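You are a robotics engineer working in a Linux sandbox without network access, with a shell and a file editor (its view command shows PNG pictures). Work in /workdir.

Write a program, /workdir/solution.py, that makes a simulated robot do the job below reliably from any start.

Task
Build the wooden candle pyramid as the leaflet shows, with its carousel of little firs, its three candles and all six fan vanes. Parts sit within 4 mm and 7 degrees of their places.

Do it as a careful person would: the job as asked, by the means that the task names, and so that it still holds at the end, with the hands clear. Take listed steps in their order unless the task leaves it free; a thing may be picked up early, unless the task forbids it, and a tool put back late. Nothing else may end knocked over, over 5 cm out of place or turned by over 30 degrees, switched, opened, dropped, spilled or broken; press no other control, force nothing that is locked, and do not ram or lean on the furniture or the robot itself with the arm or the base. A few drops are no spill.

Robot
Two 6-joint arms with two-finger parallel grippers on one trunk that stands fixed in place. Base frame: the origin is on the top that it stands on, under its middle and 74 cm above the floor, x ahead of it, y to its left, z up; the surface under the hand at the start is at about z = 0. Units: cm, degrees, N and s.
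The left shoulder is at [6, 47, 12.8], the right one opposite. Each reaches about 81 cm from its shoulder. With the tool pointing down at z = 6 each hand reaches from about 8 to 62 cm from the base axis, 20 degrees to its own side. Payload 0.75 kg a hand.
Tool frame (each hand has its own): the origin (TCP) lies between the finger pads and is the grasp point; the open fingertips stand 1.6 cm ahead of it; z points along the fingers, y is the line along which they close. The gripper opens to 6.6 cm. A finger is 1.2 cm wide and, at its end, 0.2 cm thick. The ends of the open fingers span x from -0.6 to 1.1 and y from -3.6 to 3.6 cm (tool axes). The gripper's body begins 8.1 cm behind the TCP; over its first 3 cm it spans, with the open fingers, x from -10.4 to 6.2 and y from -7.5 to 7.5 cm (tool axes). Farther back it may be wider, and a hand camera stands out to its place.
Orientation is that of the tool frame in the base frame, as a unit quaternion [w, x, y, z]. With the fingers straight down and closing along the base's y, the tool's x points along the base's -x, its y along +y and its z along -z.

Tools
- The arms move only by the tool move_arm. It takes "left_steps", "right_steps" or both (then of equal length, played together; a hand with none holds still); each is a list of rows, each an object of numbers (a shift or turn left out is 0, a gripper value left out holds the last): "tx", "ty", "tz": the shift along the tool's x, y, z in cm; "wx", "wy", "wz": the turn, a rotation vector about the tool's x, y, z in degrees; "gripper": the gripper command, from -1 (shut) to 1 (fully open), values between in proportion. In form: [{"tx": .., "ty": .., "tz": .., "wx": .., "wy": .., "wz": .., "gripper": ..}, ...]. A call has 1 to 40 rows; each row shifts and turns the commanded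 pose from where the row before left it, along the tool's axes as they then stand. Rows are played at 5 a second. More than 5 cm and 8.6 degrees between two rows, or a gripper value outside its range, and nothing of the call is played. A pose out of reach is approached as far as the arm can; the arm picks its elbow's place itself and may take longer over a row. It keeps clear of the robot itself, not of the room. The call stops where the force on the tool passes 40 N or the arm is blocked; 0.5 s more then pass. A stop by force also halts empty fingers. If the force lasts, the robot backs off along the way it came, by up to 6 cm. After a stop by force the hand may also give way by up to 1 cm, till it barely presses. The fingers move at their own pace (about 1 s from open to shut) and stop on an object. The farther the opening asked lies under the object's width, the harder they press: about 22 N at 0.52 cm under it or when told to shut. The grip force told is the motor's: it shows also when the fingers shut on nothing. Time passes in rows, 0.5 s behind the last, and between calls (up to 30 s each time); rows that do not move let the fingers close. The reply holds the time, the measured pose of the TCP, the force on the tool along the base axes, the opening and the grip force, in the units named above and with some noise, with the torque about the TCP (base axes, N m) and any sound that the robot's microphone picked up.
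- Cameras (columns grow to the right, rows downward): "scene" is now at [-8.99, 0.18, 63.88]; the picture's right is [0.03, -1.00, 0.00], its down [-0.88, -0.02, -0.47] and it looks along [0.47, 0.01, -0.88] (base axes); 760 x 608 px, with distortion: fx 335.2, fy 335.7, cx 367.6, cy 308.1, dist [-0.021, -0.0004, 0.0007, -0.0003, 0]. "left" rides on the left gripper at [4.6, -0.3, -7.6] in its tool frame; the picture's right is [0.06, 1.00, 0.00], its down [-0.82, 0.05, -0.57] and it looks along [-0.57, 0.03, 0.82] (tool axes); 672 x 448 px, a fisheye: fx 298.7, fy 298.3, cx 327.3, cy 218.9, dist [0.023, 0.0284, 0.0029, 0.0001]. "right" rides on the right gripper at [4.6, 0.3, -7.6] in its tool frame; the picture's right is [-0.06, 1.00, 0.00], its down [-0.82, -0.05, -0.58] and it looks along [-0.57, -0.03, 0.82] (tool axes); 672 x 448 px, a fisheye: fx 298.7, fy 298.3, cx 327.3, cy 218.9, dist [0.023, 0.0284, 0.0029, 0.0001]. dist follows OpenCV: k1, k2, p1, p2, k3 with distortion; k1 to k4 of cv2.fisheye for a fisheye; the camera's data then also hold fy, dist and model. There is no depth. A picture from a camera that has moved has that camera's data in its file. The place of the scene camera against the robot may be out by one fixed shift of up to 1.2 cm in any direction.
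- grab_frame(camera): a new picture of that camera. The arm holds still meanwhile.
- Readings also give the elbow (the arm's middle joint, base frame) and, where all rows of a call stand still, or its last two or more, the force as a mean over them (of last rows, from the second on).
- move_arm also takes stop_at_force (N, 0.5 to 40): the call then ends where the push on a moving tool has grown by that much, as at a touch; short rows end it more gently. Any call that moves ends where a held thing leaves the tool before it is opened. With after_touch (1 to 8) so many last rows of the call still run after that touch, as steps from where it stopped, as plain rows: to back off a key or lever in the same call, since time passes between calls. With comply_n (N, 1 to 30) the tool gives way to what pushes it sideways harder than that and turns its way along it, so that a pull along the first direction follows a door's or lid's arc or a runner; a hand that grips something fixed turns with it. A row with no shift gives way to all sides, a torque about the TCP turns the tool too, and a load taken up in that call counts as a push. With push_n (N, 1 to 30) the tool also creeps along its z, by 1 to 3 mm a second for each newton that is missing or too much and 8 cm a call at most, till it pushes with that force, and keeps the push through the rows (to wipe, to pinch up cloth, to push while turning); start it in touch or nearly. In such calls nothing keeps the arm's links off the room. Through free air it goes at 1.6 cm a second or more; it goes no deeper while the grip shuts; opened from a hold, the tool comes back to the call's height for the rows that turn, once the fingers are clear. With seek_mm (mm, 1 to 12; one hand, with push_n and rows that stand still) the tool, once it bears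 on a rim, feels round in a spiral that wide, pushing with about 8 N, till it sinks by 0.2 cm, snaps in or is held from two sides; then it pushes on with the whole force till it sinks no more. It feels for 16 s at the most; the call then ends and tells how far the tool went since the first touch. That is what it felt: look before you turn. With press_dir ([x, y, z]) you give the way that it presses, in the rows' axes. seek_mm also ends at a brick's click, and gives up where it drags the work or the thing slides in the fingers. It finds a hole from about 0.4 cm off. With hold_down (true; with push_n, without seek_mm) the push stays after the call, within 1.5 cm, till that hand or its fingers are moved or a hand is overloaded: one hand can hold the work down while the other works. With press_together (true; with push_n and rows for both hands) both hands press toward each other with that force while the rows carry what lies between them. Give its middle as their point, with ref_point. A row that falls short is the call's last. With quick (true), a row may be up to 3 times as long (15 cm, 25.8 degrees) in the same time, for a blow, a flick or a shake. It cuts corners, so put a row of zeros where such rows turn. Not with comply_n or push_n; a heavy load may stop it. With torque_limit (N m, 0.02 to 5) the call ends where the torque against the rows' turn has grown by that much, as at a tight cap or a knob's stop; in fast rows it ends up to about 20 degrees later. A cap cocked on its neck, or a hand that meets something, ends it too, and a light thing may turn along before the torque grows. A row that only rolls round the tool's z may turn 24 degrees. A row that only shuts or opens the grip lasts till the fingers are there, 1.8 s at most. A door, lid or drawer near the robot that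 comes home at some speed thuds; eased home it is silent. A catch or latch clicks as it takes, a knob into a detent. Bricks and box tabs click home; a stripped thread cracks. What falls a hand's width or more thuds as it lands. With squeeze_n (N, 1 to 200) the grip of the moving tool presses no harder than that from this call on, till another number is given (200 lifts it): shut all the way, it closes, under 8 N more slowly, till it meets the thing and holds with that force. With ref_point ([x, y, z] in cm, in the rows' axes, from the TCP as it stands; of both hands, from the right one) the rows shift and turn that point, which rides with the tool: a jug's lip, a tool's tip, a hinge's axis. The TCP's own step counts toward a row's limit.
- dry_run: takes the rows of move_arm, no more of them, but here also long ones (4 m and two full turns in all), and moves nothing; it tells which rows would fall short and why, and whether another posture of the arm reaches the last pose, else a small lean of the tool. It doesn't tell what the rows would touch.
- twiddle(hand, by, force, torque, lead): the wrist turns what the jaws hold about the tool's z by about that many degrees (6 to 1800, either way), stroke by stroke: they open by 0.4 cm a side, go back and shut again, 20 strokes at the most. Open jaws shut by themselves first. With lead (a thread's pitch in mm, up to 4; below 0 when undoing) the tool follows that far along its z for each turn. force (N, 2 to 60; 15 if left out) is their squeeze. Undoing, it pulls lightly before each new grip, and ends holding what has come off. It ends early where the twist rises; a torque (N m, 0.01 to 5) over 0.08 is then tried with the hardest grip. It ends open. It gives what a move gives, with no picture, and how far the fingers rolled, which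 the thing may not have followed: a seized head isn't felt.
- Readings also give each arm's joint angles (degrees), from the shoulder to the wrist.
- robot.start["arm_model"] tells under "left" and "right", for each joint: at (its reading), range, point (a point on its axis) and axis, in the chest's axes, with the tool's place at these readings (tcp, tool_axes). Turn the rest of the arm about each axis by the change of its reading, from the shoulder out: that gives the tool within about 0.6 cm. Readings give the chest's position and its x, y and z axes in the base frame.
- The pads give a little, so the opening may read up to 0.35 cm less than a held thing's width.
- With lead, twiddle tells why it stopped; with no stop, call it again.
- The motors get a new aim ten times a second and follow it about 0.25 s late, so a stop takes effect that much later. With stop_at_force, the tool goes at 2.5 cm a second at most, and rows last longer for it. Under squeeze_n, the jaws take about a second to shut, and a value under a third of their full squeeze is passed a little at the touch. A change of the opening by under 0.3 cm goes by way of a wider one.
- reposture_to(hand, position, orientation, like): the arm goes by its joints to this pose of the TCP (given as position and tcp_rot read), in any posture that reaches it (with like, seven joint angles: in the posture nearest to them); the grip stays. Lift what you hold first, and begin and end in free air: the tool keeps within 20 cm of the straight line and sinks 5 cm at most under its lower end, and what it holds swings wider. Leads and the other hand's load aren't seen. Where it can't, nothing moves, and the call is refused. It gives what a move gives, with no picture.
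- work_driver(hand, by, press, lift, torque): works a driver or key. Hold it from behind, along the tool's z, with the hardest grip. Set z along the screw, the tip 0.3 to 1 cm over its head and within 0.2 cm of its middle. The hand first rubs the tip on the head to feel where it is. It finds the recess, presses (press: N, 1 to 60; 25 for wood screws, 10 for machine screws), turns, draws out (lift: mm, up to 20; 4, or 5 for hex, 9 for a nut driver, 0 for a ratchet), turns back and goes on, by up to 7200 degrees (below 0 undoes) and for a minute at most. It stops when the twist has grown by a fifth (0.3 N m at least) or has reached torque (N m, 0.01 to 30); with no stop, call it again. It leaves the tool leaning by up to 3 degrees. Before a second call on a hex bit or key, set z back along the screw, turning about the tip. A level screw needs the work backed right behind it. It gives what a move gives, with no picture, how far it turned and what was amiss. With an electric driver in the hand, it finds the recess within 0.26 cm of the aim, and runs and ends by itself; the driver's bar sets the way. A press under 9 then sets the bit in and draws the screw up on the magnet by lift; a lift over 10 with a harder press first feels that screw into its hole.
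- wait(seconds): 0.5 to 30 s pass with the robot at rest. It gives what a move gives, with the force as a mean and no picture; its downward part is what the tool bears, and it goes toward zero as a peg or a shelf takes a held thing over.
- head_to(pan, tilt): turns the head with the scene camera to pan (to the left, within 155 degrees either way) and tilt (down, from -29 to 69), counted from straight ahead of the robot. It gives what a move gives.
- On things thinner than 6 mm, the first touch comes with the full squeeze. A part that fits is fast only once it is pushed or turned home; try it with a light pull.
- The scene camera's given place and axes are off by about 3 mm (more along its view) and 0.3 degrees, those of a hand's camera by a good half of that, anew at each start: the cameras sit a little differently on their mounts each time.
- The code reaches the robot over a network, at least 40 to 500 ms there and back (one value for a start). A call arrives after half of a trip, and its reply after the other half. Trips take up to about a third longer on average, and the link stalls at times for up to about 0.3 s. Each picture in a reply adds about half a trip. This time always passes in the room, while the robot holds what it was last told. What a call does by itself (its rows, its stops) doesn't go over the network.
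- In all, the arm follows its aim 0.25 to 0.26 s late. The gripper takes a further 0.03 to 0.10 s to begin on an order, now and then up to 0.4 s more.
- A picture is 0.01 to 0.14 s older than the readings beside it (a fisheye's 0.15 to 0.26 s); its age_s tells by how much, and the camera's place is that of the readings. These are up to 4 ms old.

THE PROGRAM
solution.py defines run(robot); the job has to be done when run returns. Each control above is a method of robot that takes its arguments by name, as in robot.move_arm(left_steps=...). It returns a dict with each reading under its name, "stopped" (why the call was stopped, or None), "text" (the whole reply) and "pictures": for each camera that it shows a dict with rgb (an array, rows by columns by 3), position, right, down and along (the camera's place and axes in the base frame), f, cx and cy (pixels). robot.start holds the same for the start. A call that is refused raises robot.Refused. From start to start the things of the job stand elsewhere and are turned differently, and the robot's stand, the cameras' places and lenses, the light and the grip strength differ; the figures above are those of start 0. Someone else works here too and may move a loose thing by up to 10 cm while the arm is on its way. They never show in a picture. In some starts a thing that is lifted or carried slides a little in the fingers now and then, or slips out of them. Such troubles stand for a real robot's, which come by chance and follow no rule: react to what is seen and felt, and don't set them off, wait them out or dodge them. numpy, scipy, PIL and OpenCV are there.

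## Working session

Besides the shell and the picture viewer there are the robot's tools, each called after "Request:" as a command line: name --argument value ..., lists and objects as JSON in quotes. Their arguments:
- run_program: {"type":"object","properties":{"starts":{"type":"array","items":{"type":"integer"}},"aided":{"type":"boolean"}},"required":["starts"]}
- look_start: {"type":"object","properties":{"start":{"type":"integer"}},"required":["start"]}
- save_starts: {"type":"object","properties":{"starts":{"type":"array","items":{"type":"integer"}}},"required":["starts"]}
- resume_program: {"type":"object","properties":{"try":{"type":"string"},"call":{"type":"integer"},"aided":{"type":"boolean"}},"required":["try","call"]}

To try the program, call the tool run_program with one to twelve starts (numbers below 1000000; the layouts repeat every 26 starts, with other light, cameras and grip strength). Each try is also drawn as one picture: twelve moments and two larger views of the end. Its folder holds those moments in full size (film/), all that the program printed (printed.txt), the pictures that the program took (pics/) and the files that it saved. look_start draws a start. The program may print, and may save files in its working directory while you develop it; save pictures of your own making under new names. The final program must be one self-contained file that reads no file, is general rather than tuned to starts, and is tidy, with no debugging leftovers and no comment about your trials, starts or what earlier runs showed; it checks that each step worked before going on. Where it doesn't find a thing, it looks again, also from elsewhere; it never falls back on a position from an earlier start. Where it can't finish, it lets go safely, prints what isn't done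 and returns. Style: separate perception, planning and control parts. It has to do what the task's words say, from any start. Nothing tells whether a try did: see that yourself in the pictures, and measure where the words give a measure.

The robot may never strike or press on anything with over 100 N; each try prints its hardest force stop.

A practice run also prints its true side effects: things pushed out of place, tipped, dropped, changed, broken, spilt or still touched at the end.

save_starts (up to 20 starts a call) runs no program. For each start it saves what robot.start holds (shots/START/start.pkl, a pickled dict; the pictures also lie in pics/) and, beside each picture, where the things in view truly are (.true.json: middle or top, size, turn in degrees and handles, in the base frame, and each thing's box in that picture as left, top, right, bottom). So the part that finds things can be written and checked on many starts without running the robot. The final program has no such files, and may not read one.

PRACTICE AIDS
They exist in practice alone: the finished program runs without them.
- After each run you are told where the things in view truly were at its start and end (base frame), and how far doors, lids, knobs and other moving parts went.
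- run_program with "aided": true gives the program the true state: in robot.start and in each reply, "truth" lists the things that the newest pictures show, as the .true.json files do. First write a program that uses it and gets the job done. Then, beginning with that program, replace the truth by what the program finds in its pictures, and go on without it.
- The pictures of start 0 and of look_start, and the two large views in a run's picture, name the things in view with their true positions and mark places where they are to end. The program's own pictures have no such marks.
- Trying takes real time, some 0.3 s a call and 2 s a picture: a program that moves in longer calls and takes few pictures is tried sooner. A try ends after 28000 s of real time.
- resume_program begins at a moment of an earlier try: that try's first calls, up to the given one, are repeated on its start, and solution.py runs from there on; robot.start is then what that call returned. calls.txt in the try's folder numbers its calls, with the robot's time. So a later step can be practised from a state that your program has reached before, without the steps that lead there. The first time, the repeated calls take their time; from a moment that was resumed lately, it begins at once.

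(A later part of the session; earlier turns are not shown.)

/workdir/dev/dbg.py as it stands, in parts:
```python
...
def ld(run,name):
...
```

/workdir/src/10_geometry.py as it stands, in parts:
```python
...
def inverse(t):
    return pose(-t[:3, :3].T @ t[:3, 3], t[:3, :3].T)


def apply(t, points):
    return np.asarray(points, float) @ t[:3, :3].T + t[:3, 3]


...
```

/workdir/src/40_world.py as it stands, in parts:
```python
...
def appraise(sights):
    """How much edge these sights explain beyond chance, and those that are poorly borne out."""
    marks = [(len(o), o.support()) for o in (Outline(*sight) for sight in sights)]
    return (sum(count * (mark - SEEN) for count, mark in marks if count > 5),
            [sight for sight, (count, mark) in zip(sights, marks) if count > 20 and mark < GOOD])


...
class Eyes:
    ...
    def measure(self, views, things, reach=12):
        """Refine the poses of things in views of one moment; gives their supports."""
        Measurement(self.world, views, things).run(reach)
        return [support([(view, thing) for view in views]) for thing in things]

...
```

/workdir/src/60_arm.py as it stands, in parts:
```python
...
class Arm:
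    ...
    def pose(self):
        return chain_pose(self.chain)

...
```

View /tmp/b.png

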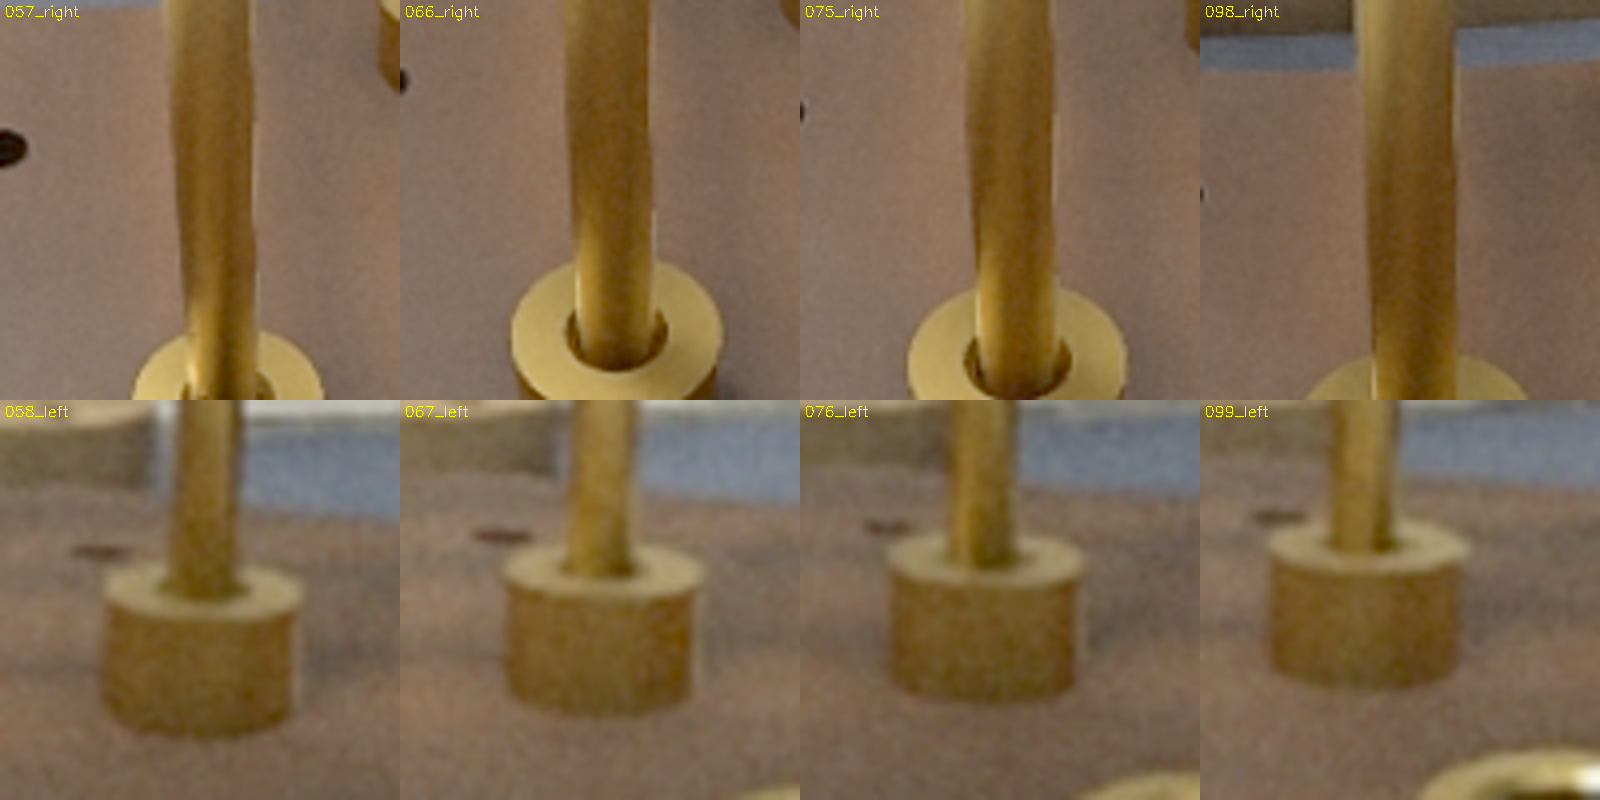

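View /tmp/a.png

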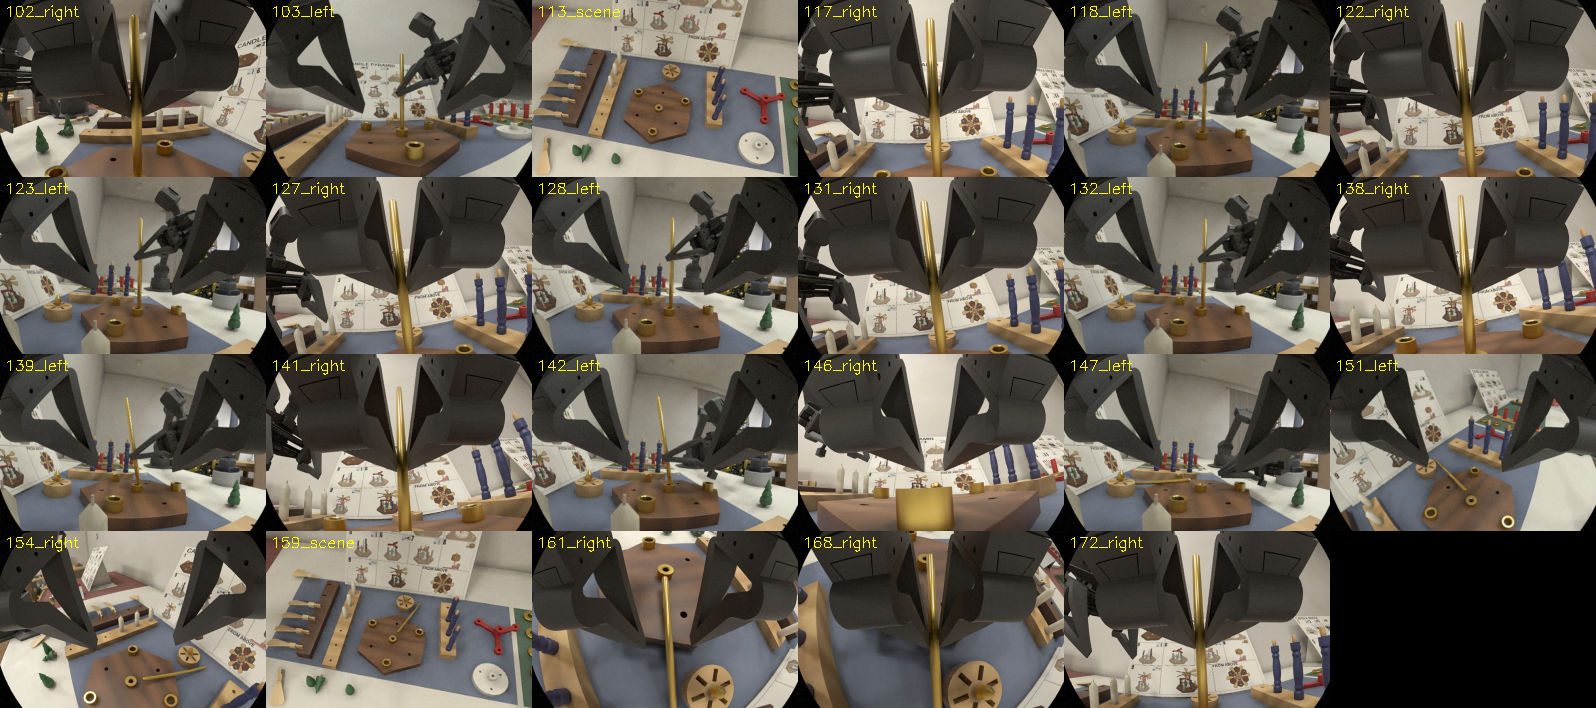

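```bash
cd /workdir; sed -n 75,240p src/30_view.py; sed -n 58,67p src/25_parts.py; sed -n 1,110p src/20_shape.py; sed -n 95,125p src/10_geometry.py
```

```text
        """Colours at an array (rows, columns, 2) of pixel positions."""
        return cv2.remap(self.smooth, pixels.astype(np.float32), None, cv2.INTER_LINEAR,
                         borderMode=cv2.BORDER_REPLICATE)

    def unhidden(self, points, owner=None, ignored=()):
        """Which points in the room lie in the picture with nothing known before them."""
        eye = self.pose[:3, 3]
        seen = self.inside(self.project(points))
        for thing, (shape, chain) in self.things.items():
            if seen.any() and thing not in ignored:
                back = inverse(chain_pose(chain))
                grow = -0.01 if thing is owner else thing.halo
                seen[seen] = ~shape.hides(apply(back, eye), apply(back, points[seen]), grow)
        return seen


class Outline:
    """The edges of one thing as one view should show them."""

    def __init__(self, view, thing):
        self.view, self.thing = view, thing
        shape, self.chain = view.things[thing]
        place, camera = chain_pose(self.chain), view.pose
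        points, tangents, outward, paints = shape.edges_from(apply(inverse(place), camera[:3, 3]))
        points = apply(place, points)
        local = apply(inverse(camera), points)
        pixels = view.lens(local)
        slopes = np.stack([(view.lens(local + 0.01 * axis) - pixels) / 0.01
                           for axis in camera[:3, :3]], axis=2)
        along = np.einsum('nij,nj->ni', slopes, tangents @ place[:3, :3].T)
        share = np.minimum(np.linalg.norm(along, axis=1) / EDGE_SPACING, 1)
        keep = np.diff(np.floor(np.cumsum(share)), prepend=0) > 0
        keep[keep] = view.unhidden(points[keep], thing)
        normals = unit(along[keep] @ [[0, 1], [-1, 0]])
        slopes, outward = slopes[keep], outward[keep] @ place[:3, :3].T
        normals[np.einsum('ni,nij,nj->n', normals, slopes, outward) < 0] *= -1
        self.points, self.pixels, self.normals = points[keep], pixels[keep], normals
        self.paints, self.crease = paints[keep], ~outward.any(1)
        self.slopes = np.einsum('ni,nij->nj', normals, slopes)

    def __len__(self):
        return len(self.points)

    def evidence(self, reach, shift=(0, 0)):
        """Offsets along the normals, with the contrast and an edge's likelihood at each."""
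        offsets = np.arange(-reach - 2, reach + 2.1, 0.5)
        spots = self.pixels[:, None] + shift + offsets[:, None] * self.normals[:, None]
        aside = (self.normals @ [[0, 1], [-1, 0]])[:, None]
        strip = sum(self.view.colours(spots + s * aside) for s in (-1, 0, 1)) / 3
        inner, outer = strip[:, :-8], strip[:, 8:]
        change = strip[:, 5:-3] - strip[:, 3:-5]
        contrast = np.linalg.norm(change, axis=2)
        relative = contrast / (strip[:, 4:-4].mean(2) + 40)
        likely = relative ** 2 / (relative ** 2 + 0.045 ** 2)
        hole = self.paints == HOLE
        likely[hole] *= change[hole].sum(2) > 0
        own = paint_match(inner / self.view.white, self.paints[:, None])
        other = paint_match(outer / self.view.white, self.paints[:, None])
        fits = np.where(self.crease[:, None], 0.7 * np.minimum(own, other), own * (1 - 0.3 * other))
        likely[~hole] *= 0.15 + 0.85 * fits[~hole]
        return offsets[4:-4], contrast, likely

    def candidates(self, reach):
        """For each sample, the offsets of the edges near it and their likelihoods."""
        offsets, contrast, likely = self.evidence(reach + 0.5)
        before, here, after = contrast[:, :-2], contrast[:, 1:-1], contrast[:, 2:]
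        peak = (here >= before) & (here > after)
        strongest = maximum_filter1d(here, 11, axis=1)
        fine = 0.25 * (before - after) / np.minimum(before - 2 * here + after, -1e-6)
        return (offsets[1:-1] + np.where(peak, fine, 0),
                likely[:, 1:-1] * peak * np.sqrt(here / (strongest + 1e-6)))

    def jacobian(self, links):
        """How each sample moves along its normal when the free links are nudged."""
        result = np.zeros((len(self), 6 * len(links)))
        for chain, sign in ((self.chain, 1), (self.view.chain, -1)):
            frame = np.eye(4)
            for link in chain:
                frame = frame @ link.pose
                if link in links:
                    i = 6 * links.index(link)
                    lever = np.cross(self.points - frame[:3, 3], self.slopes) * RAD
                    result[:, i:i + 3] += sign * self.slopes @ frame[:3, :3]
                    result[:, i + 3:i + 6] += sign * lever @ frame[:3, :3]
        return result

    def support(self):
        """From 0 to 1: how well the picture bears out the outline where it is now."""
        if len(self) < 6:
            return 0.0
        offsets, likely = self.candidates(2)
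        best = (likely * np.exp(-0.5 * (offsets / 1.0) ** 2)).max(1)
        return float(np.average(best, weights=np.where(self.crease, 0.2, 1)))


def fit(sights, links, reaches=(6, 3, 2)):
    """Adjust the links till the outlines of the sights (view, thing) lie on edges.

    Returns the information matrix of the result, priors included.
    """
    prior = block_diag(*[link.info for link in links])
    info = prior
    for reach in reaches:
        outlines = [o for o in (Outline(*sight) for sight in sights) if len(o)]
        if not outlines:
            break
        offsets, likely = map(np.vstack, zip(*[o.candidates(reach) for o in outlines]))
        jacobian = np.vstack([o.jacobian(links) for o in outlines])
        strain = np.concatenate([step_between(link.mean, link.pose) for link in links])
        step = np.zeros(len(strain))
        for width in np.geomspace(0.6 * reach, max(0.2 * reach, 0.6), 8):
            misses = offsets - (jacobian @ step)[:, None]
            votes = likely * np.exp(-0.5 * (misses / width) ** 2)
            total = votes.sum(1) + 1e-9
            weighted = jacobian.T * (total / (total + 0.15) / max(EDGE_NOISE, 0.5 * width) ** 2)
            info = prior + weighted @ jacobian
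            pull = weighted @ ((votes * offsets).sum(1) / total)
            step = np.linalg.solve(info, pull - prior @ strain)
        for link, own in zip(links, step.reshape(-1, 6)):
            link.pose = nudged(link.pose, own)
    return info


def slide_search(sights, reach):
    """The shift in the picture, of up to reach px, that lays these outlines best on edges."""
    outlines = [Outline(*sight) for sight in sights]
    view = sights[0][0]
    pixels, normals, paints = (np.concatenate([getattr(o, name)[~o.crease] for o in outlines])
                               for name in ('pixels', 'normals', 'paints'))
    if len(pixels) < 8:
        return np.zeros(2), 0.0
    few = slice(None, None, len(pixels) // 150 + 1)
    pixels, normals, paints = pixels[few, None], normals[few, None], paints[few, None]

    def scores(shifts, gap):
        inner = view.colours(pixels + shifts - gap * normals)
        outer = view.colours(pixels + shifts + gap * normals)
        relative = np.linalg.norm(outer - inner, axis=2) / ((inner + outer).mean(2) / 2 + 40)
        edge = relative ** 2 / (relative ** 2 + 0.12 ** 2)
        own = paint_match(inner / view.white, paints)
        other = paint_match(outer / view.white, paints)
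        fits = np.where(paints == HOLE, (outer - inner).sum(2) > 0, own * (1 - 0.3 * other))
        return (edge * (0.15 + 0.85 * fits)).mean(0)

    best = np.zeros(2)
    for span, pitch in ((reach, max(2.0, reach / 12)), (max(2.0, reach / 12), 1.0)):
        steps = np.arange(-np.ceil(span / pitch), np.ceil(span / pitch) + 1) * pitch
        shifts = best + np.array(list(product(steps, steps)))
        score = scores(shifts, max(1.3, 0.8 * pitch))
        best = shifts[np.argmax(score * (1 - 0.1 * (shifts ** 2).sum(1) / reach ** 2))]
    return best, float(score.max())


def capture(sights, links, reach):
    """Bring outlines that are up to reach px off near enough to their edges for a fit."""
    shift, score = slide_search(sights, reach)
    if score > 0:
        outlines = [Outline(*sight) for sight in sights]
        jacobian = np.vstack([o.jacobian(links) for o in outlines])
        wanted = np.concatenate([o.normals @ shift for o in outlines])
        weight = 10 / len(wanted)
        prior = block_diag(*[link.info for link in links])
        step = np.linalg.solve(prior + weight * jacobian.T @ jacobian, weight * jacobian.T @ wanted)
        for link, own in zip(links, step.reshape(-1, 6)):
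            link.pose = nudged(link.pose, own)
    return score

def spindle_kind():
    shape = Shape()
    shape.lathe([(0.25, 0), (0.39, 0.3), (0.39, 17.2), (0.25, 17.5)], BRASS)
    return Kind('spindle', shape, BRASS, ROUND, [lying(0.4)],
                [Grip(7.5 * Z, 0.8), Grip(10 * Z, 0.8, 0.4), Grip(13 * Z, 0.8, 1)]
                + [Grip(z * Z, 0.8, 2 + abs(z - 9) / 2, 1.3) for z in (7.5, 9, 11, 13)],
                [Socket(DISC, 3 * Z, 14.5, play=(0.03, 1, 10), turns=True),
                 Socket(HUB, 15.6 * Z, 1.9, play=(0.03, 3, 10), turns=True)])

# ======================================================================================
# Perception 1: shapes that can be projected into a picture
# ======================================================================================

SAMPLE_PITCH = 0.12
PLANES_PER_SOLID = 14


class Shape:
    """A rigid model: convex solids that hide things and edges that show in pictures."""

    def __init__(self):
        self.solids = []        # plane equations, inside where normal . x + offset < 0
        self.corners = []       # the corner points of each solid
        self.paints = []        # the material of each solid
        self.cones = []         # turned faces, whose outline depends on the viewpoint
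        self.holes = []         # the rim points of each hole in a top face
        self.rows = []          # fixed edge samples: point, tangent, two normals, paint

    def _solid(self, corners, paint):
        hull = ConvexHull(corners)
        planes = hull.equations[np.unique(hull.equations.round(4) + 0.0, axis=0,
                                          return_index=True)[1]]
        self.solids.append(np.resize(planes, (PLANES_PER_SOLID, 4)))
        self.corners.append(np.asarray(corners, float))
        self.paints.append(paint)
        return planes

    def line(self, a, b, normal_a, normal_b, paint):
        a, b = np.asarray(a, float), np.asarray(b, float)
        length = np.linalg.norm(b - a)
        count = int(np.clip(length / SAMPLE_PITCH, 2, 40))
        for s in (np.arange(count) + 0.5) / count:
            self.rows.append([*(a + s * (b - a)), *((b - a) / count), *normal_a, *normal_b, paint])

    def circle(self, centre, radius, normal_a, normal_b, paint):
        """A level circle; the normals beside it are given as (outward, upward)."""
        count = int(np.clip(2 * np.pi * radius / SAMPLE_PITCH, 20, 120))
        for angle in np.arange(count) * 360 / count:
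            out = polar(1, angle)
            self.rows.append([*(centre + radius * out),
                              *polar(2 * np.pi * radius / count, angle + 90),
                              *(normal_a[0] * out + normal_a[1] * Z),
                              *(normal_b[0] * out + normal_b[1] * Z), paint])

    def block(self, corners, paint, edges=True):
        """A convex solid with flat faces."""
        corners = np.asarray(corners, float)
        planes = self._solid(corners, paint)
        touches = np.abs(corners @ planes[:, :3].T + planes[:, 3]) < 1e-3
        for i, j in combinations(range(len(planes)) if edges else (), 2):
            ends = corners[touches[:, i] & touches[:, j]]
            if len(ends) == 2:
                self.line(*ends, planes[i, :3], planes[j, :3], paint)

    def box(self, xs, ys, zs, paint, at=np.eye(4), edges=True):
        self.block(apply(at, list(product(xs, ys, zs))), paint, edges)

    def lathe(self, profile, paint, at=np.zeros(3)):
        """A turned body; the profile lists (radius, height) from the bottom up."""
        profile = [(0, profile[0][1]), *profile, (0, profile[-1][1])]
        faces = list(zip(profile, profile[1:]))
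        normals = [unit([z1 - z0, r0 - r1]) for (r0, z0), (r1, z1) in faces]
        for (r0, z0), (r1, z1) in faces:
            if z1 > z0:
                self.cones.append((at, r0, z0, r1, z1, paint))
                self._solid([at + polar(r, a, z) for r, z in ((r0, z0), (r1, z1))
                             for a in range(0, 360, 30)], paint)
        for (radius, z), below, above in zip(profile[1:], normals, normals[1:]):
            if radius > 0.1:
                self.circle(at + z * Z, radius, below, above, paint)

    def hole(self, centre, radius):
        self.holes.append(np.array([centre + polar(radius, a) for a in range(0, 360, 30)]))
        self.circle(np.asarray(centre, float), radius, (0, 1), (0, 1), HOLE)

    def slot(self, xs, ys, z, at=np.eye(4)):
        ring = apply(at, [(xs[i], ys[j], z) for i, j in ((0, 0), (1, 0), (1, 1), (0, 1))])
        self.holes.append(ring)
        for a, b in zip(ring, np.roll(ring, -1, axis=0)):
            self.line(a, b, Z, Z, HOLE)

    def done(self):
        self.rows = np.array(self.rows, float).reshape(-1, 13)
        self.solids = np.array(self.solids)
        self.middles = np.array([(c.min(0) + c.max(0)) / 2 for c in self.corners])
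        self.middle = (np.vstack(self.corners).min(0) + np.vstack(self.corners).max(0)) / 2
        self.radii = np.array([np.linalg.norm(c - m, axis=1).max()
                               for c, m in zip(self.corners, self.middles)])
        return self

    def edges_from(self, eye):
        """Edge samples that face the eye: points, tangents, outward directions, paints.

        The outward direction is zero on creases, which have the thing on both sides.
        """
        points, tangents, a, b = (self.rows[:, i:i + 3] for i in (0, 3, 6, 9))
        paints = self.rows[:, 12].astype(int)
        rays = unit(eye - points)
        facing_a, facing_b = (rays * a).sum(1), (rays * b).sum(1)
        front, back = np.maximum(facing_a, facing_b), np.minimum(facing_a, facing_b)
        outline = (front > 0) & (back <= 0)
        crease = (back > 0.2) & ((a * b).sum(1) < 0.6)
        mark = (paints == HOLE) & (front > 0.2)
        outward = (a + b) * outline[:, None] + np.cross(tangents, a) * mark[:, None]
        keep = outline | crease | mark
        found = [(points[keep], tangents[keep], outward[keep], paints[keep])]
        for at, r0, z0, r1, z1, paint in self.cones:
            slope, rel = (r1 - r0) / (z1 - z0), eye - at
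            cosine = (r0 + slope * (rel[2] - z0)) / max(np.hypot(rel[0], rel[1]), 1e-9)


def covariance(spread, about, where):
    """For steps in the axes of one pose, the covariance of six sigmas that hold about another."""
    seen = inverse(where) @ about
    carry = block_diag(seen[:3, :3], seen[:3, :3])
    carry[:3, 3:] = np.cross(seen[:3, 3], seen[:3, :3].T).T * RAD
    return carry @ np.diag(np.square(spread)) @ carry.T


class Link:
    """An uncertain relative pose. Chains of links place the cameras and the things."""

    def __init__(self, value, spread=None):
        self.pose = self.mean = value
        self.info = None
        if spread is not None:
            self.expect(value, spread)

    def expect(self, value, spread):
        """Start from this pose, believed to within spread (six sigmas or a covariance)."""
        spread = np.asarray(spread, float)
        self.pose = self.mean = value
        self.info = np.diag(spread ** -2.0) if spread.ndim == 1 else np.linalg.inv(spread)


def chain_pose(chain):
    result = np.eye(4)
    for link in chain:
        result = result @ link.pose
    return result
```

```bash
cd /workdir/dev; cat tail.py | head -120; ls ../runs/023_start302/dbg | head -20; du -sh ../runs; df -h /workdir | tail -1; nproc
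```

```text
# ---------------------------------------------------------------- development wrapper
import pickle as _pk, time as _tm, os as _os, traceback as _tb, io as _io
np.set_printoptions(precision=2, suppress=True, linewidth=200)
_LOG = open('log.txt', 'w'); _S = dict(n=0, t=0, k=0, truth=None, B=None, moves=[])
def note(*a): print('[%d %.0fs]' % (_S['n'], _S['t']), *a, file=_LOG, flush=True)
class Proxy:
    def __init__(s, r): s._r = r; s.start = r.start; s.Refused = r.Refused
    def __getattr__(s, name):
        f = getattr(s._r, name)
        def g(**kw):
            _S['n'] += 1
            o = f(**kw); _S['t'] = o.get('t', _S['t'])
            if o.get('truth'): _S['truth'] = o['truth']
            if name == 'move_arm':
                side = 'left' if 'left_steps' in kw else 'right'; rows = kw[side + '_steps']
                c = _S.get(side)
                if c is None: c = pose(s.start[side + '_position'], Rotation.from_quat(np.roll(s.start[side + '_tcp_rot'], -1)).as_matrix())
                _S['cmds'] = [(c := nudged(c, np.array([r.get(k, 0) for k in ('tx', 'ty', 'tz', 'wx', 'wy', 'wz')]))) for r in rows]
                _S[side] = pose(o[side + '_position'], Rotation.from_quat(np.roll(o[side + '_tcp_rot'], -1)).as_matrix()) if o['stopped'] else c
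                opt = {k: v for k, v in kw.items() if 'steps' not in k and k != 'press_dir'}
                _S['last'] = '%s n%d %s g%s F%s w%.2f gf%s %s' % (side[0], len(rows), opt or '', [round(r['gripper'], 2) for r in rows if 'gripper' in r], o[side + '_wrist_force'], o[side + '_gripper_width'], o[side + '_grasp_force'], o['stopped'] or '')
                extra = [l for l in o['text'].split('\n') if not l.startswith(('left_', 'right_', 'chest', 'head', 't:'))]
                if extra: _S['last'] += ' | ' + ' '.join(extra)[:400]
            return o
        return g
def _wrap(cls, name, after=None, before=None):
    f = getattr(cls, name, None)
    if f is None: return
    def g(*a, **k):
        b = before(*a, **k) if before else None
        t0 = _tm.process_time(); r = f(*a, **k); _S['cpu'] = _tm.process_time() - t0
        if after: after(r, b, *a, **k)
        return r
    setattr(cls, name, g)
def _nm(t): return t.kind.name if isinstance(t, Thing) else t.side
def _desc(t): return '%s@%s tilt%.1f yaw%.0f' % (t.kind.name, t.pose[:3, 3], angle_between(t.pose[:3, 2], Z), heading(t.pose[:3, 0]))
_KINDS = {k.name: k for k in (*LEAFLET, *RACKS, BASE, MAT, SURROUNDINGS, TRUNK)}
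class _P(_pk.Pickler):
    def persistent_id(s, o):
        if isinstance(o, Kind): return ('k', o.name)
        if isinstance(o, Socket): return [('s', k.name, k.sockets.index(o)) for k in _KINDS.values() if o in k.sockets][0]
        if isinstance(o, Proxy): return ('r',)
        if isinstance(o, type) and globals().get(o.__name__) is o and not o.__module__.startswith('scipy'): return ('c', o.__name__)
        if isinstance(o, Shape):
            for k in _KINDS.values():
                if k.shape is o: return ('h', k.name)
            return ('w', round(2 * abs(o.corners[0][0, 1]), 2))
        if isinstance(o, np.ndarray) and o.ndim == 3 and o.shape[0] > 400:
            return ('i', cv2.imencode('.png', o)[1].tobytes()) if o.dtype == np.uint8 else ('n',)
class _U(_pk.Unpickler):
    def persistent_load(s, p):
        return {'k': lambda: _KINDS[p[1]], 's': lambda: _KINDS[p[1]].sockets[p[2]], 'r': lambda: _S.get('robot'), 'c': lambda: globals()[p[1]], 'h': lambda: _KINDS[p[1]].shape,
                'w': lambda: hand_shape(p[1]), 'n': lambda: None, 'i': lambda: cv2.imdecode(np.frombuffer(p[1], np.uint8), 1)}[p[0]]()
def _dump(name, o):
    _os.makedirs('dbg', exist_ok=True)
    with open('dbg/' + name + '.pkl', 'wb') as f: _P(f).dump(o)
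def _truth(t):
    T = _S['truth']; T = (T['things'] if isinstance(T, dict) else T) or []
    c = [x for x in T if x['name'].split()[-1] == t.kind.name]
    if not c: return ''
    x = min(c, key=lambda x: np.linalg.norm(x['centre'] - t.middle))
    return 'TRUE %s tilt%s yaw%s z%s est%s' % (x['centre'], x['tilt'], x['yaw'], x['foot_top_z'], t.middle)
def _send(r, b, s, aims, width=None, **k):
    _S['moves'].append(dict(n=_S['n'], side=s.side, aim=s.kin.read_joints(aims[-1]), read=s.kin.read_joints(s.read), aims=np.array([s.kin.read_joints(a) for a in aims]), cmd=np.array([s.kin.read_joints(a) for a in _S['cmds']])))
    note('   mv', _S['last'], 'at', s.pose[:3, 3])
def _mv(m): return m and '%s %s w%.2f cost %.2f %s q %s' % (_desc(m.part), m.arm.side, m.width, m.cost, 'to %s' % m.goal.where[:3, 3] + ('' if m.goal.socket else ' RELAY'), [m.arm.kin.solve(h).round() for h in m.hands])
def _hooks():
    _wrap(Arm, 'send', _send)
    _wrap(Setback, '__init__', lambda r, b, s, *a: note('SETBACK', *a, '|', _S.get('last')))
    _wrap(Arm, 'follow', lambda r, b, s, path, *a, **k: note('      miss', s.kin.forward(path[-1])[:3, 3] - s.pose[:3, 3], 'dq', path[-1] - s.joints))
    _wrap(Arm, 'settle', lambda r, b, s, *a, **k: note('  settled', r))
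    _wrap(Arm, 'stir', lambda r, b, s, *a, **k: note('  stirred', s.pose[:3, 3] - b), lambda s, *a: s.pose[:3, 3])
    _wrap(Eyes, 'discover', lambda r, b, s, v: len(b) < len(s.world.things) and note('discover', [_desc(t) for t in s.world.things if t not in b], 'cpu%.1f' % _S['cpu']), lambda s, v: list(s.world.things))
    _wrap(Eyes, 'review', lambda r, b, *a, **k: note(' review', r and 'GONE', [_desc(t) for t in r], 'cpu%.1f' % _S['cpu']), lambda s, v, *a, **k: _dump('%04d_review' % _S['n'], (s, v)))
    _wrap(World, 'forget', lambda r, b, s, *ts: [note('FORGET', _desc(t)) for t in ts])
    _wrap(Eyes, 'register', lambda r, b, s, a, v, first: note('register', a.side, r, 'support %.2f' % support([(v, t) for t in s.landmarks()]), 'cpu%.1f' % _S['cpu']))
    _wrap(Eyes, 'calibrate', lambda r, b, s, vs: (note('calibrate', [a.kin.bias for a in s.arms], 'trim', step_between(np.eye(4), vs[-1].trim.pose), _truth(s.world.of(BASE)[0]), 'cpu%.1f' % _S['cpu']), _dump('calib', (s, vs))))
    _wrap(Eyes, 'measure', lambda r, b, s, vs, ts, *a: note('  measure', ['%s %.2f' % (_desc(t), x) for t, x in zip(ts, r)], 'trims', [step_between(np.eye(4), v.trim.pose) for v in vs], _truth(ts[0]), 'cpu%.1f' % _S['cpu']), lambda s, vs, ts, *a: a or _dump('%04d_measure' % _S['n'], (s, vs, ts, a)))
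    _wrap(Eyes, 'confirm', lambda r, b, s, v, t: note('  confirm', r, _desc(t), 'moved %.2f' % np.linalg.norm(t.middle - b), 'cpu%.1f' % _S['cpu']), lambda s, v, t: (_dump('%04d_confirm' % _S['n'], (s, v, t)), t.middle)[1])
    _wrap(Planner, 'next_move', lambda r, b, s, *a: note(' plan', _mv(r), 'cpu%.1f' % _S['cpu']))
    _wrap(Planner, 'delivery', lambda r, b, s, *a: note(' delivery', _mv(r), 'cpu%.1f' % _S['cpu']))
    _wrap(Space, 'route', lambda r, b, s, *a: (r is None or _S['cpu'] > 2) and note('  ROUTE', s.arm.side, r and len(r), 'cpu%.1f' % _S['cpu']))
    _wrap(Space, 'route', lambda r, b, s, *a: r is None and _dump('%04d_route' % _S['n'], (s, a)))
    _wrap(Router, 'plain', lambda r, b, s, m: len(s.load) and note('  CARRY x%d' % (len(s.load) // len(s.space.load)), 'lofty' if np.abs(s.start - s.space.arm.joints).max() > 0.01 else 'LOW', m, r and len(r), np.array([g for _, g in s.ends]), 'cpu%.1f' % _S['cpu']))
    _wrap(Hands, 'watch', lambda r, b, s, m: note(' watch', len(r), s.other(m.arm).pose[:3, 3]))
    _wrap(Hands, 'check_hold', lambda r, b, s, p, *a: note('  hold w%.2f' % p.host.width, 'moved in hand', step_between(nearest_twin(b, p.link.pose, p.kind.symmetry), p.link.pose)), lambda s, p, *a: p.link.pose)
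    _wrap(Hands, 'ahead', lambda r, b, s, m: note('  rel', len(r), step_between(r[0], m.part.pose)))
    _wrap(Hands, 'push', lambda r, b, s, m: note('  pushed', step_between(s.stations(m)[-1], m.part.pose), _S['last'][:40]))
    _wrap(Hands, 'fit_in', lambda r, b, s, m, w: note(' FITTED', m.part.kind.name, step_between(s.stations(m)[-1], m.part.pose), _truth(m.part)))
    _wrap(Builder, 'advance', None, lambda s, k: (note('=====', s.world.to_do()[0].name, len(s.world.built(s.world.to_do()[0])) + 1, k), _dump('ck%04d' % _S['n'], s)))
_run = run
def run(robot):
    _S['n'] = 0; _S.get('hooked') or _hooks(); _S['hooked'] = 1; robot = _S['robot'] = Proxy(robot)
    try:
        if RESUME:
            _S['n'] = int(RESUME[-8:-4]); B = _U(open(RESUME, 'rb')).load(); B.build()
        else: _run(robot)
    except Exception:
        note(_tb.format_exc()); print(_tb.format_exc()[-600:])
    _pk.dump(_S['moves'], open('moves.pkl', 'wb')); print('calls', _S['n'], 't', _S['t'])
0030_review.pkl
0032_confirm.pkl
0038_measure.pkl
0042_measure.pkl
0045_measure.pkl
0052_measure.pkl
0056_measure.pkl
0059_confirm.pkl
0064_measure.pkl
0069_measure.pkl
0074_measure.pkl
0078_measure.pkl
0081_confirm.pkl
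0083_confirm.pkl
0088_measure.pkl
0092_measure.pkl
0095_measure.pkl
0101_measure.pkl
0105_measure.pkl
0108_confirm.pkl
28G	../runs
/dev/vda        252G   30G   52G  37% /
2
```

```bash
cd /workdir/dev; cat > t83.py <<'P'
import glob,re,sys,numpy as np
for f in sorted(glob.glob('/workdir/runs/0*_start*/log.txt')):
    run=f.split('/')[-2]
    if run[:3]<sys.argv[1]: continue
    ctx=''
    for l in open(f):
        if ' plan ' in l: ctx='pick'
        if ' delivery ' in l: ctx='carry'
        if ' pushed ' in l: ctx='push'
        if ' measure ' in l: kind=re.search(r"\['(\w+)",l)[1]
        if 'moved in hand' in l:
            v=np.array(l.split('hand [')[1].strip(']\n').split(),float)
            if ctx!='push' and (np.linalg.norm(v[:3])>.6 or np.linalg.norm(v[3:])>7) and ctx!='pick': print(run,l.split()[0],kind,ctx,v)
            if ctx=='carry': ctx='line'
P
python3 t83.py 013
```

```text
013_start24 [551 vane carry [-3.90e-01 -4.00e-02 -1.00e-02 -1.70e+00  1.27e+01  4.10e-01]
014_start260 [45 spindle line [-0.16 -0.09  0.61 -0.72  1.26  0.  ]
014_start262 [238 yoke carry [ 0.13  0.17 -0.09  5.04 -5.85 -5.73]
014_start271 [264 yoke carry [ 0.07  0.15 -0.03 10.55 -2.7  -2.54]
014_start278 [399 vane carry [-0.25 -0.01  0.56 -0.6   1.99  0.85]
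014_start278 [446 vane carry [-0.26  0.01 -0.09 -0.31  8.5   0.66]
014_start278 [497 vane carry [-0.59  0.04 -0.11  0.5  19.77  1.  ]
015_start261 [253 pillar carry [-0.41  0.46  1.35 -1.63 -0.24  0.  ]
015_start264 [523 candle carry [ 0.31  0.37  0.63  4.69 -3.97 -0.  ]
015_start265 [396 pillar carry [-1.05 -0.23  0.32 -1.1   3.54  0.  ]
016_start260 [368 spindle carry [-3.02  2.06  0.16 11.19 15.53 -0.  ]
016_start260 [392 spindle carry [-3.55  3.09  1.01 16.98 20.52 -0.  ]
016_start260 [414 spindle carry [ 1.66 -0.77 -0.16 -3.56 -8.25 -0.  ]
016_start260 [496 spindle carry [ 0.79 -0.01 -0.1  -0.08 -2.44  0.  ]
016_start262 [74 pillar carry [ 0.76  0.46 -1.27  4.04 -6.6   0.  ]
016_start263 [258 spindle carry [-2.48  2.15 -0.11 11.54 13.53 -0.  ]
016_start263 [268 spindle carry [-0.29  1.2   0.03  6.71  1.64 -0.  ]
016_start263 [273 spindle line [ 0.09  0.58  0.18  3.23 -0.43 -0.  ]
016_start263 [281 spindle line [ 0.51 -0.75 -0.34 -4.05 -2.78 -0.  ]
016_start264 [254 spindle carry [-0.76  0.84 -0.05  6.33  5.65  0.  ]
016_start264 [259 spindle line [-0.83  1.11 -0.02  6.09  4.55 -0.  ]
016_start264 [262 spindle line [-0.72  1.06  0.01  5.86  3.99  0.  ]
016_start264 [266 spindle line [-0.99  1.02  0.15  5.46  5.34  0.  ]
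016_start264 [271 spindle line [-0.98  1.1  -0.26  5.98  5.33 -0.  ]
016_start264 [274 spindle line [-0.95  1.13  0.09  6.    5.06 -0.  ]
016_start264 [279 spindle line [-1.1   1.24 -1.06  6.32  5.61 -0.  ]
016_start265 [291 spindle carry [ 0.65 -0.18  0.04 -0.99 -3.43  0.  ]
016_start265 [296 spindle line [ 0.31  0.13 -0.52  0.72 -2.18  0.  ]
016_start266 [50 pillar carry [-0.55  0.5  -0.66  1.06  2.17 -0.  ]
016_start266 [55 pillar line [-1.21  1.16 -1.11 11.5  11.31 -0.  ]
016_start266 [152 candle carry [ 0.23  0.1  -1.2   2.82 -3.3   0.  ]
016_start266 [155 candle line [-0.02 -0.08 -0.72 -1.78  0.46  0.  ]
016_start268 [237 spindle carry [-3.    2.21  0.41 11.51 16.26 -0.  ]
016_start268 [247 spindle carry [-2.9   3.79  1.5  22.28 16.8  -0.  ]
016_start268 [275 spindle carry [-2.68  4.49  2.3  27.57 16.18 -0.  ]
016_start269 [428 spindle carry [-0.76  0.66 -0.29  3.57  4.23 -0.  ]
016_start269 [433 spindle line [-1.27  1.7  -0.16  9.43  7.   -0.  ]
016_start269 [437 spindle line [-1.3   1.62  0.38  9.03  7.2  -0.  ]
016_start269 [461 spindle carry [-0.59  0.85 -0.33  3.9   2.71 -0.  ]
016_start269 [465 spindle line [-1.07  1.21 -0.06  6.05  5.4  -0.  ]
016_start269 [468 spindle line [-0.82  0.95  0.03  4.74  4.14 -0.  ]
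016_start269 [471 spindle line [-0.86  1.03 -0.23  5.37  4.51 -0.  ]
016_start269 [475 spindle line [-0.82  0.87 -0.99  4.64  4.25 -0.  ]
016_start270 [161 candle carry [ 0.09  0.45 -0.96  7.48 -0.79 -0.  ]
016_start270 [166 candle line [ 0.25 -0.61 -0.37 -4.91 -3.46 -0.  ]
016_start270 [171 candle line [ -0.22  -1.07  -0.02 -16.47   1.83  -0.  ]
017_start280 [156 fir carry [-0.17  0.24 -0.01  7.82  5.09 -0.  ]
017_start280 [563 vane carry [-0.42 -0.02 -0.   -1.14 17.82  1.1 ]
019_start293 [131 fir carry [-0.04 -0.03 -0.61 -0.55  0.82  0.  ]
019_start295 [418 vane carry [ 0.2   0.03 -0.61  0.28 -3.7   0.66]
019_start296 [460 vane carry [-0.22 -0.09  0.81 -1.85  4.    0.38]
019_start296 [486 vane carry [-0.15 -0.04  0.79 -2.4   6.68 -0.89]
019_start299 [436 vane carry [-0.58  0.04  0.39 -0.19 -0.32 -0.48]
019_start300 [443 vane carry [-0.42 -0.01  0.55 -0.78  1.67 -0.38]
019_start302 [345 hub carry [-0.03  0.07 -1.04  3.47  1.82  0.36]
019_start302 [417 vane carry [-2.000e-02  1.000e-02 -1.900e-01 -1.230e+00  1.325e+01  6.700e-01]
020_start282 [268 yoke carry [ 0.07  0.18 -1.13  0.4   0.31 -2.33]
020_start287 [228 yoke carry [ 0.46 -0.44 -0.79 -2.63 -1.95  2.95]
021_start302 [279 yoke carry [-0.15  0.39  0.48  9.91  7.49 -1.28]
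021_start304 [233 yoke carry [-0.13  0.07  0.04  1.   -6.66 -3.6 ]
021_start328 [113 fir carry [ 0.24  0.17 -0.03  4.83 -7.18 -0.  ]
023_start302 [474 vane carry [-0.51 -0.07  0.63 -0.71  2.08  0.01]
023_start324 [364 vane carry [-0.48 -0.03  0.77 -1.3   2.87  0.68]
023_start325 [417 vane carry [-0.64 -0.02  0.49 -1.74  0.12 -0.81]
023_start336 [468 vane carry [ 0.05 -0.22  0.    0.6  -0.03  7.42]
023_start336 [482 vane carry [-0.17 -0.03 -0.04 -2.22  7.42 -0.28]
```

```bash
cd /workdir/dev; cat > t84.py <<'P'
from dbg import *
import re,collections
def cases(runs,which='carry'):
    out=collections.defaultdict(list)
    for f in sorted(sum((glob.glob('/workdir/runs/%s_start*/log.txt'%r) for r in runs),[])):
        run=f.split('/')[-2]; ctx=''
        for l in open(f):
            if ' plan ' in l: ctx='pick'
            if ' delivery ' in l: ctx='carry' if 'RELAY' not in l else ''
            if ' pushed ' in l: ctx='push'
            if ' measure ' in l: kind=re.search(r"\['(\w+)",l)[1]
            if 'moved in hand' in l:
                if ctx==which: out[kind].append((run,int(l.split()[0][1:])))
                if ctx=='carry': ctx='line'
    return out
def one(a):
    kind,run,n=a; res=[]; cpu=[]
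    for s in (0,)+SL:
        E,vs,ts,arg=ld(run,'%04d_measure'%n); p=ts[0]
        up=pose(p.host.pose[2,:3]*s)
        p.link.pose,p.link.mean=up@p.link.pose,up@p.link.mean
        t0=time.process_time(); E.measure(vs,ts); cpu.append(time.process_time()-t0); res.append(apply(inverse(ts[1].pose),p.pose[:3,3]) if len(ts)>1 else p.pose[:3,3])
    return kind,run,n,np.array([np.linalg.norm(r-res[0]) for r in res[1:]]),res[0],np.array(cpu)
SL=(.8,1.3,1.8,-1)
if __name__=='__main__':
    C=cases(['023','021'],sys.argv[1]); N=int(sys.argv[2]); kinds=sys.argv[4:] or list(C)
    jobs=[(k,*c) for k in kinds for c in C[k][::max(len(C[k])//N,1)][:N]]
    from multiprocessing import Pool
    R=Pool(2).map(one,jobs,1); pickle.dump(R,open('/tmp/t84_%s.pkl'%sys.argv[3],'wb'))
    for k in kinds:
        e=np.array([r[3] for r in R if r[0]==k]); print(k,len(e),'bad',(e>.2).sum(0),'cpu',np.mean([r[5] for r in R if r[0]==k],0))
P
OMP_NUM_THREADS=1 timeout 570 python3 t84.py carry 12 old
```

```text
spindle 12 bad [11 12 12 12] cpu [0.32 0.44 0.32 0.32 0.67]
disc 12 bad [ 3  6 12  1] cpu [0.69 1.68 4.67 5.85 2.4 ]
fir 12 bad [0 4 8 0] cpu [0.57 0.84 3.76 3.39 2.53]
pillar 12 bad [0 0 2 1] cpu [1.97 2.16 2.11 2.88 2.04]
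yoke 12 bad [0 0 4 1] cpu [1.45 2.43 5.9  8.42 1.92]
candle 12 bad [0 2 4 1] cpu [0.36 0.59 0.71 1.93 0.63]
hub 12 bad [0 3 2 0] cpu [0.3  0.46 3.94 4.22 0.53]
vane 12 bad [0 1 0 1] cpu [1.08 1.61 3.46 5.34 2.12]
```

```bash
cd /workdir/dev; sed -n 1,30p ../src/30_view.py; sed -n 110,152p ../src/20_shape.py; cat > t85.py <<'P'
from t84 import *
np.set_printoptions(precision=0,linewidth=250)
S=np.arange(-2,2.01,.2); print(S*10)
for which in ('pick','carry','push'):
  C=cases(['023','021'],which)['spindle']
  for run,n in C[::len(C)//8][:8]:
    E,vs,ts,arg=ld(run,'%04d_measure'%n); p=ts[0]; E.measure(vs,ts); P=p.link.pose; m=[]; t0=time.process_time()
    for s in S:
        p.link.pose=P@pose(s*Z); m.append(appraise([(v,p) for v in vs])[0])
    print(which,run[-3:],' '.join('%3.0f'%(x-m[10]) for x in m),'%.1fs'%(time.process_time()-t0))
P
OMP_NUM_THREADS=1 python3 t85.py
```

```text
# ======================================================================================
# Perception 3: pictures, and fitting shapes to their edges
# ======================================================================================

EDGE_NOISE = 0.7        # px, of one edge sample
EDGE_SPACING = 3.0      # px between the samples along an edge


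class View:
    """One picture with its lens, the chain that places it, and the things that it may show."""

    def __init__(self, picture, chain, trim=None):
        self.rgb = np.asarray(picture['rgb'])
        self.smooth = cv2.GaussianBlur(self.rgb.astype(np.float32), (0, 0), 0.6)
        self.white = white_of(self.rgb)
        self.focal = np.array([picture['f'], picture.get('fy', picture['f'])], float)
        self.centre = np.array([picture['cx'], picture['cy']], float)
        self.dist = np.asarray(picture.get('dist', np.zeros(5)), float)
        self.fisheye = picture.get('model') == 'fisheye'
        self.size = np.array(self.rgb.shape[1::-1])
        self.chain, self.trim = chain, trim     # the trim is the link that is this picture's own
        self.things = {}        # thing -> (shape, chain) at the time of the picture

    @property
    def pose(self):
        return chain_pose(self.chain)

    def add(self, thing):
        self.things[thing] = thing.shape, thing.chain

            cosine = (r0 + slope * (rel[2] - z0)) / max(np.hypot(rel[0], rel[1]), 1e-9)
            if abs(cosine) < 1:
                count = int(np.clip((z1 - z0) / SAMPLE_PITCH, 2, 80))
                s = (np.arange(count)[:, None] + 0.5) / count
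                for sign in (-1, 1):
                    out = polar(1, heading(rel) + sign * np.arccos(cosine) / RAD)
                    along = (r1 - r0) * out + (z1 - z0) * Z
                    found.append((at + r0 * out + z0 * Z + s * along,
                                  np.tile(along / count, (count, 1)),
                                  np.tile(out - slope * Z, (count, 1)), np.full(count, paint)))
        return [np.concatenate(column) for column in zip(*found)]

    def hides(self, eye, points, grow=0.0):
        """Which points are hidden from the eye by this shape, grown by a margin."""
        rays = points - eye
        to_middle = self.middles - eye
        along = np.clip(rays @ to_middle.T / (rays ** 2).sum(1)[:, None], 0, 1)
        miss = np.linalg.norm(along[..., None] * rays[:, None] - to_middle, axis=2)
        ray, solid = np.nonzero(miss < self.radii + 2 * max(grow, 0))
        planes = self.solids[solid]
        start = planes[..., :3] @ eye + planes[..., 3] - grow
        rate = np.einsum('npk,nk->np', planes[..., :3], rays[ray])
        crossing = -start / np.where(np.abs(rate) < 1e-9, 1e-9, rate)
        enters = np.where(rate < 0, crossing, 0).max(1, initial=0)
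        leaves = np.where(rate >= 0, crossing, 1).min(1, initial=1)
        hidden = np.zeros(len(points), bool)
        hidden[ray[(0 < enters) & (enters < leaves)]] = True
        return hidden

    def distances(self, points):
        """About how far points lie outside the shape; negative inside it."""
        return (self.solids[..., :3] @ points.T + self.solids[..., 3:]).max(1).min(0)

    def surface(self, pitch):
        """Points all over the shape's solids, about this far apart."""
        points = [np.vstack(self.corners)]
        for corners in self.corners:
            for a, b, c in corners[ConvexHull(corners).simplices]:
                count = int(1.5 * np.linalg.norm([b - a, c - a, c - b], axis=1).max() / pitch) + 1
                i, j = np.triu_indices(count + 1)
                points.append(a + (np.outer(i, b - a) + np.outer(j - i, c - a)) / count)
        points = np.vstack(points)
        return points[np.unique(np.round(points / pitch) + 0.0, axis=0, return_index=True)[1]]
[-20. -18. -16. -14. -12. -10.  -8.  -6.  -4.  -2.  -0.   2.   4.   6.   8.  10.  12.  14.  16.  18.  20.]
pick 302  -4  -4  -4  -3  -3  -3  -3  -4  -2  -2   0  -5  -6  -7  -8 -11 -12 -11 -12 -12 -12 0.1s
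pick 306   5   5   5   5   5   4   5   3   2   1   0  -0   0  -0  -3  -4  -6  -6  -7  -6  -7 0.1s
pick 309   0   1  -1  -1  -2  -3  -3  -4  -2  -3   0  -5  -6  -4  -5  -6  -7  -7  -8  -7  -9 0.1s
pick 312  -1  -1   1  -1  -3  -1  -4  -3  -3  -2   0  -3  -4  -5  -6  -6  -7  -9 -10 -10 -12 0.1s
pick 302  -1   1   0  -0  -1  -1  -4  -3  -4  -2   0  -2  -2  -3  -1  -3  -2  -4  -5  -6  -8 0.1s
pick 321  -2  -3  -3  -3  -1  -4  -4  -4  -3  -1   0  -5  -6  -7  -8  -9 -10 -11 -11 -13 -14 0.1s
pick 326  -3  -3  -4  -4  -4  -4  -4  -5  -3  -1   0  -4  -5  -6  -7  -6  -8  -9 -10 -11 -12 0.1s
pick 336  -6  -5  -6  -4  -6  -6  -4  -6  -4  -3   0  -4  -6  -7  -8 -11 -11 -12 -12 -13 -14 0.1s
carry 302 -20 -18 -15 -16 -14 -12 -10 -10 -10  -5   0  -7  -9 -10 -10 -11 -12 -13 -13 -14 -16 0.2s
carry 306   1   1   1   1   5   2   0   1  -0   0   0  -2  -3  -3  -4  -6  -6  -7  -8  -7  -8 0.2s
carry 309 -14 -15 -14 -13 -12 -11 -10  -9  -9  -3   0  -6  -8  -7  -9 -11 -13 -15 -16 -17 -19 0.2s
carry 312 -21 -19 -18 -17 -15 -15 -13 -13 -10  -8   0  -7 -11 -12 -12 -13 -13 -14 -15 -16 -17 0.2s
carry 302 -19 -17 -15 -16 -13 -10  -9  -9  -9  -4   0  -6 -10 -11 -10 -12 -12 -12 -13 -13 -13 0.2s
carry 321 -16 -15 -14 -13 -14 -12 -11 -10  -9  -5   0  -4  -7  -8 -10 -11 -10 -11 -12 -14 -14 0.2s
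carry 326 -24 -21 -18 -18 -18 -16 -13 -13  -9  -8   0  -8 -13 -14 -14 -15 -15 -17 -19 -19 -19 0.2s
carry 336 -21 -21 -19 -17 -17 -16 -14  -9  -9  -8   0  -4  -8  -8  -9 -12 -11 -13 -13 -13 -16 0.2s
push 302 -15 -14 -13 -12 -10  -9  -8  -7  -6  -4   0  -4  -5  -7  -7  -7  -8  -9  -8  -9 -10 0.2s
push 306  -3  -1   0   2   2   4   7   4   3   3   0   0   0  -1  -2  -1  -3  -4  -4  -4  -3 0.2s
push 308 -12 -12 -10  -8  -9  -8  -6  -7  -5  -2   0  -4  -4  -6  -6  -6  -6  -6  -6  -7  -7 0.1s
push 311 -12 -10 -10  -9  -8  -7  -6  -5  -4  -4   0  -6  -6  -7  -8  -8  -9  -9  -9  -9  -9 0.2s
push 328 -14 -13 -13 -11 -10  -8  -7  -6  -5  -2   0  -3  -4  -6  -7  -7  -8  -8  -8  -8  -8 0.2s
push 320 -15 -13 -11 -11 -10  -8  -7  -6  -6  -4   0  -5  -7  -7  -7  -7  -7  -9  -9 -10  -9 0.2s
push 325 -16 -16 -14 -12 -11  -9  -7  -6  -6  -4   0  -5  -6  -6  -7  -8  -9 -10  -9 -10 -11 0.1s
push 332  -6  -5  -4  -5  -5  -4  -4  -4  -3  -2   0  -3  -4  -5  -5  -6  -6  -6  -8  -9  -9 0.2s
```

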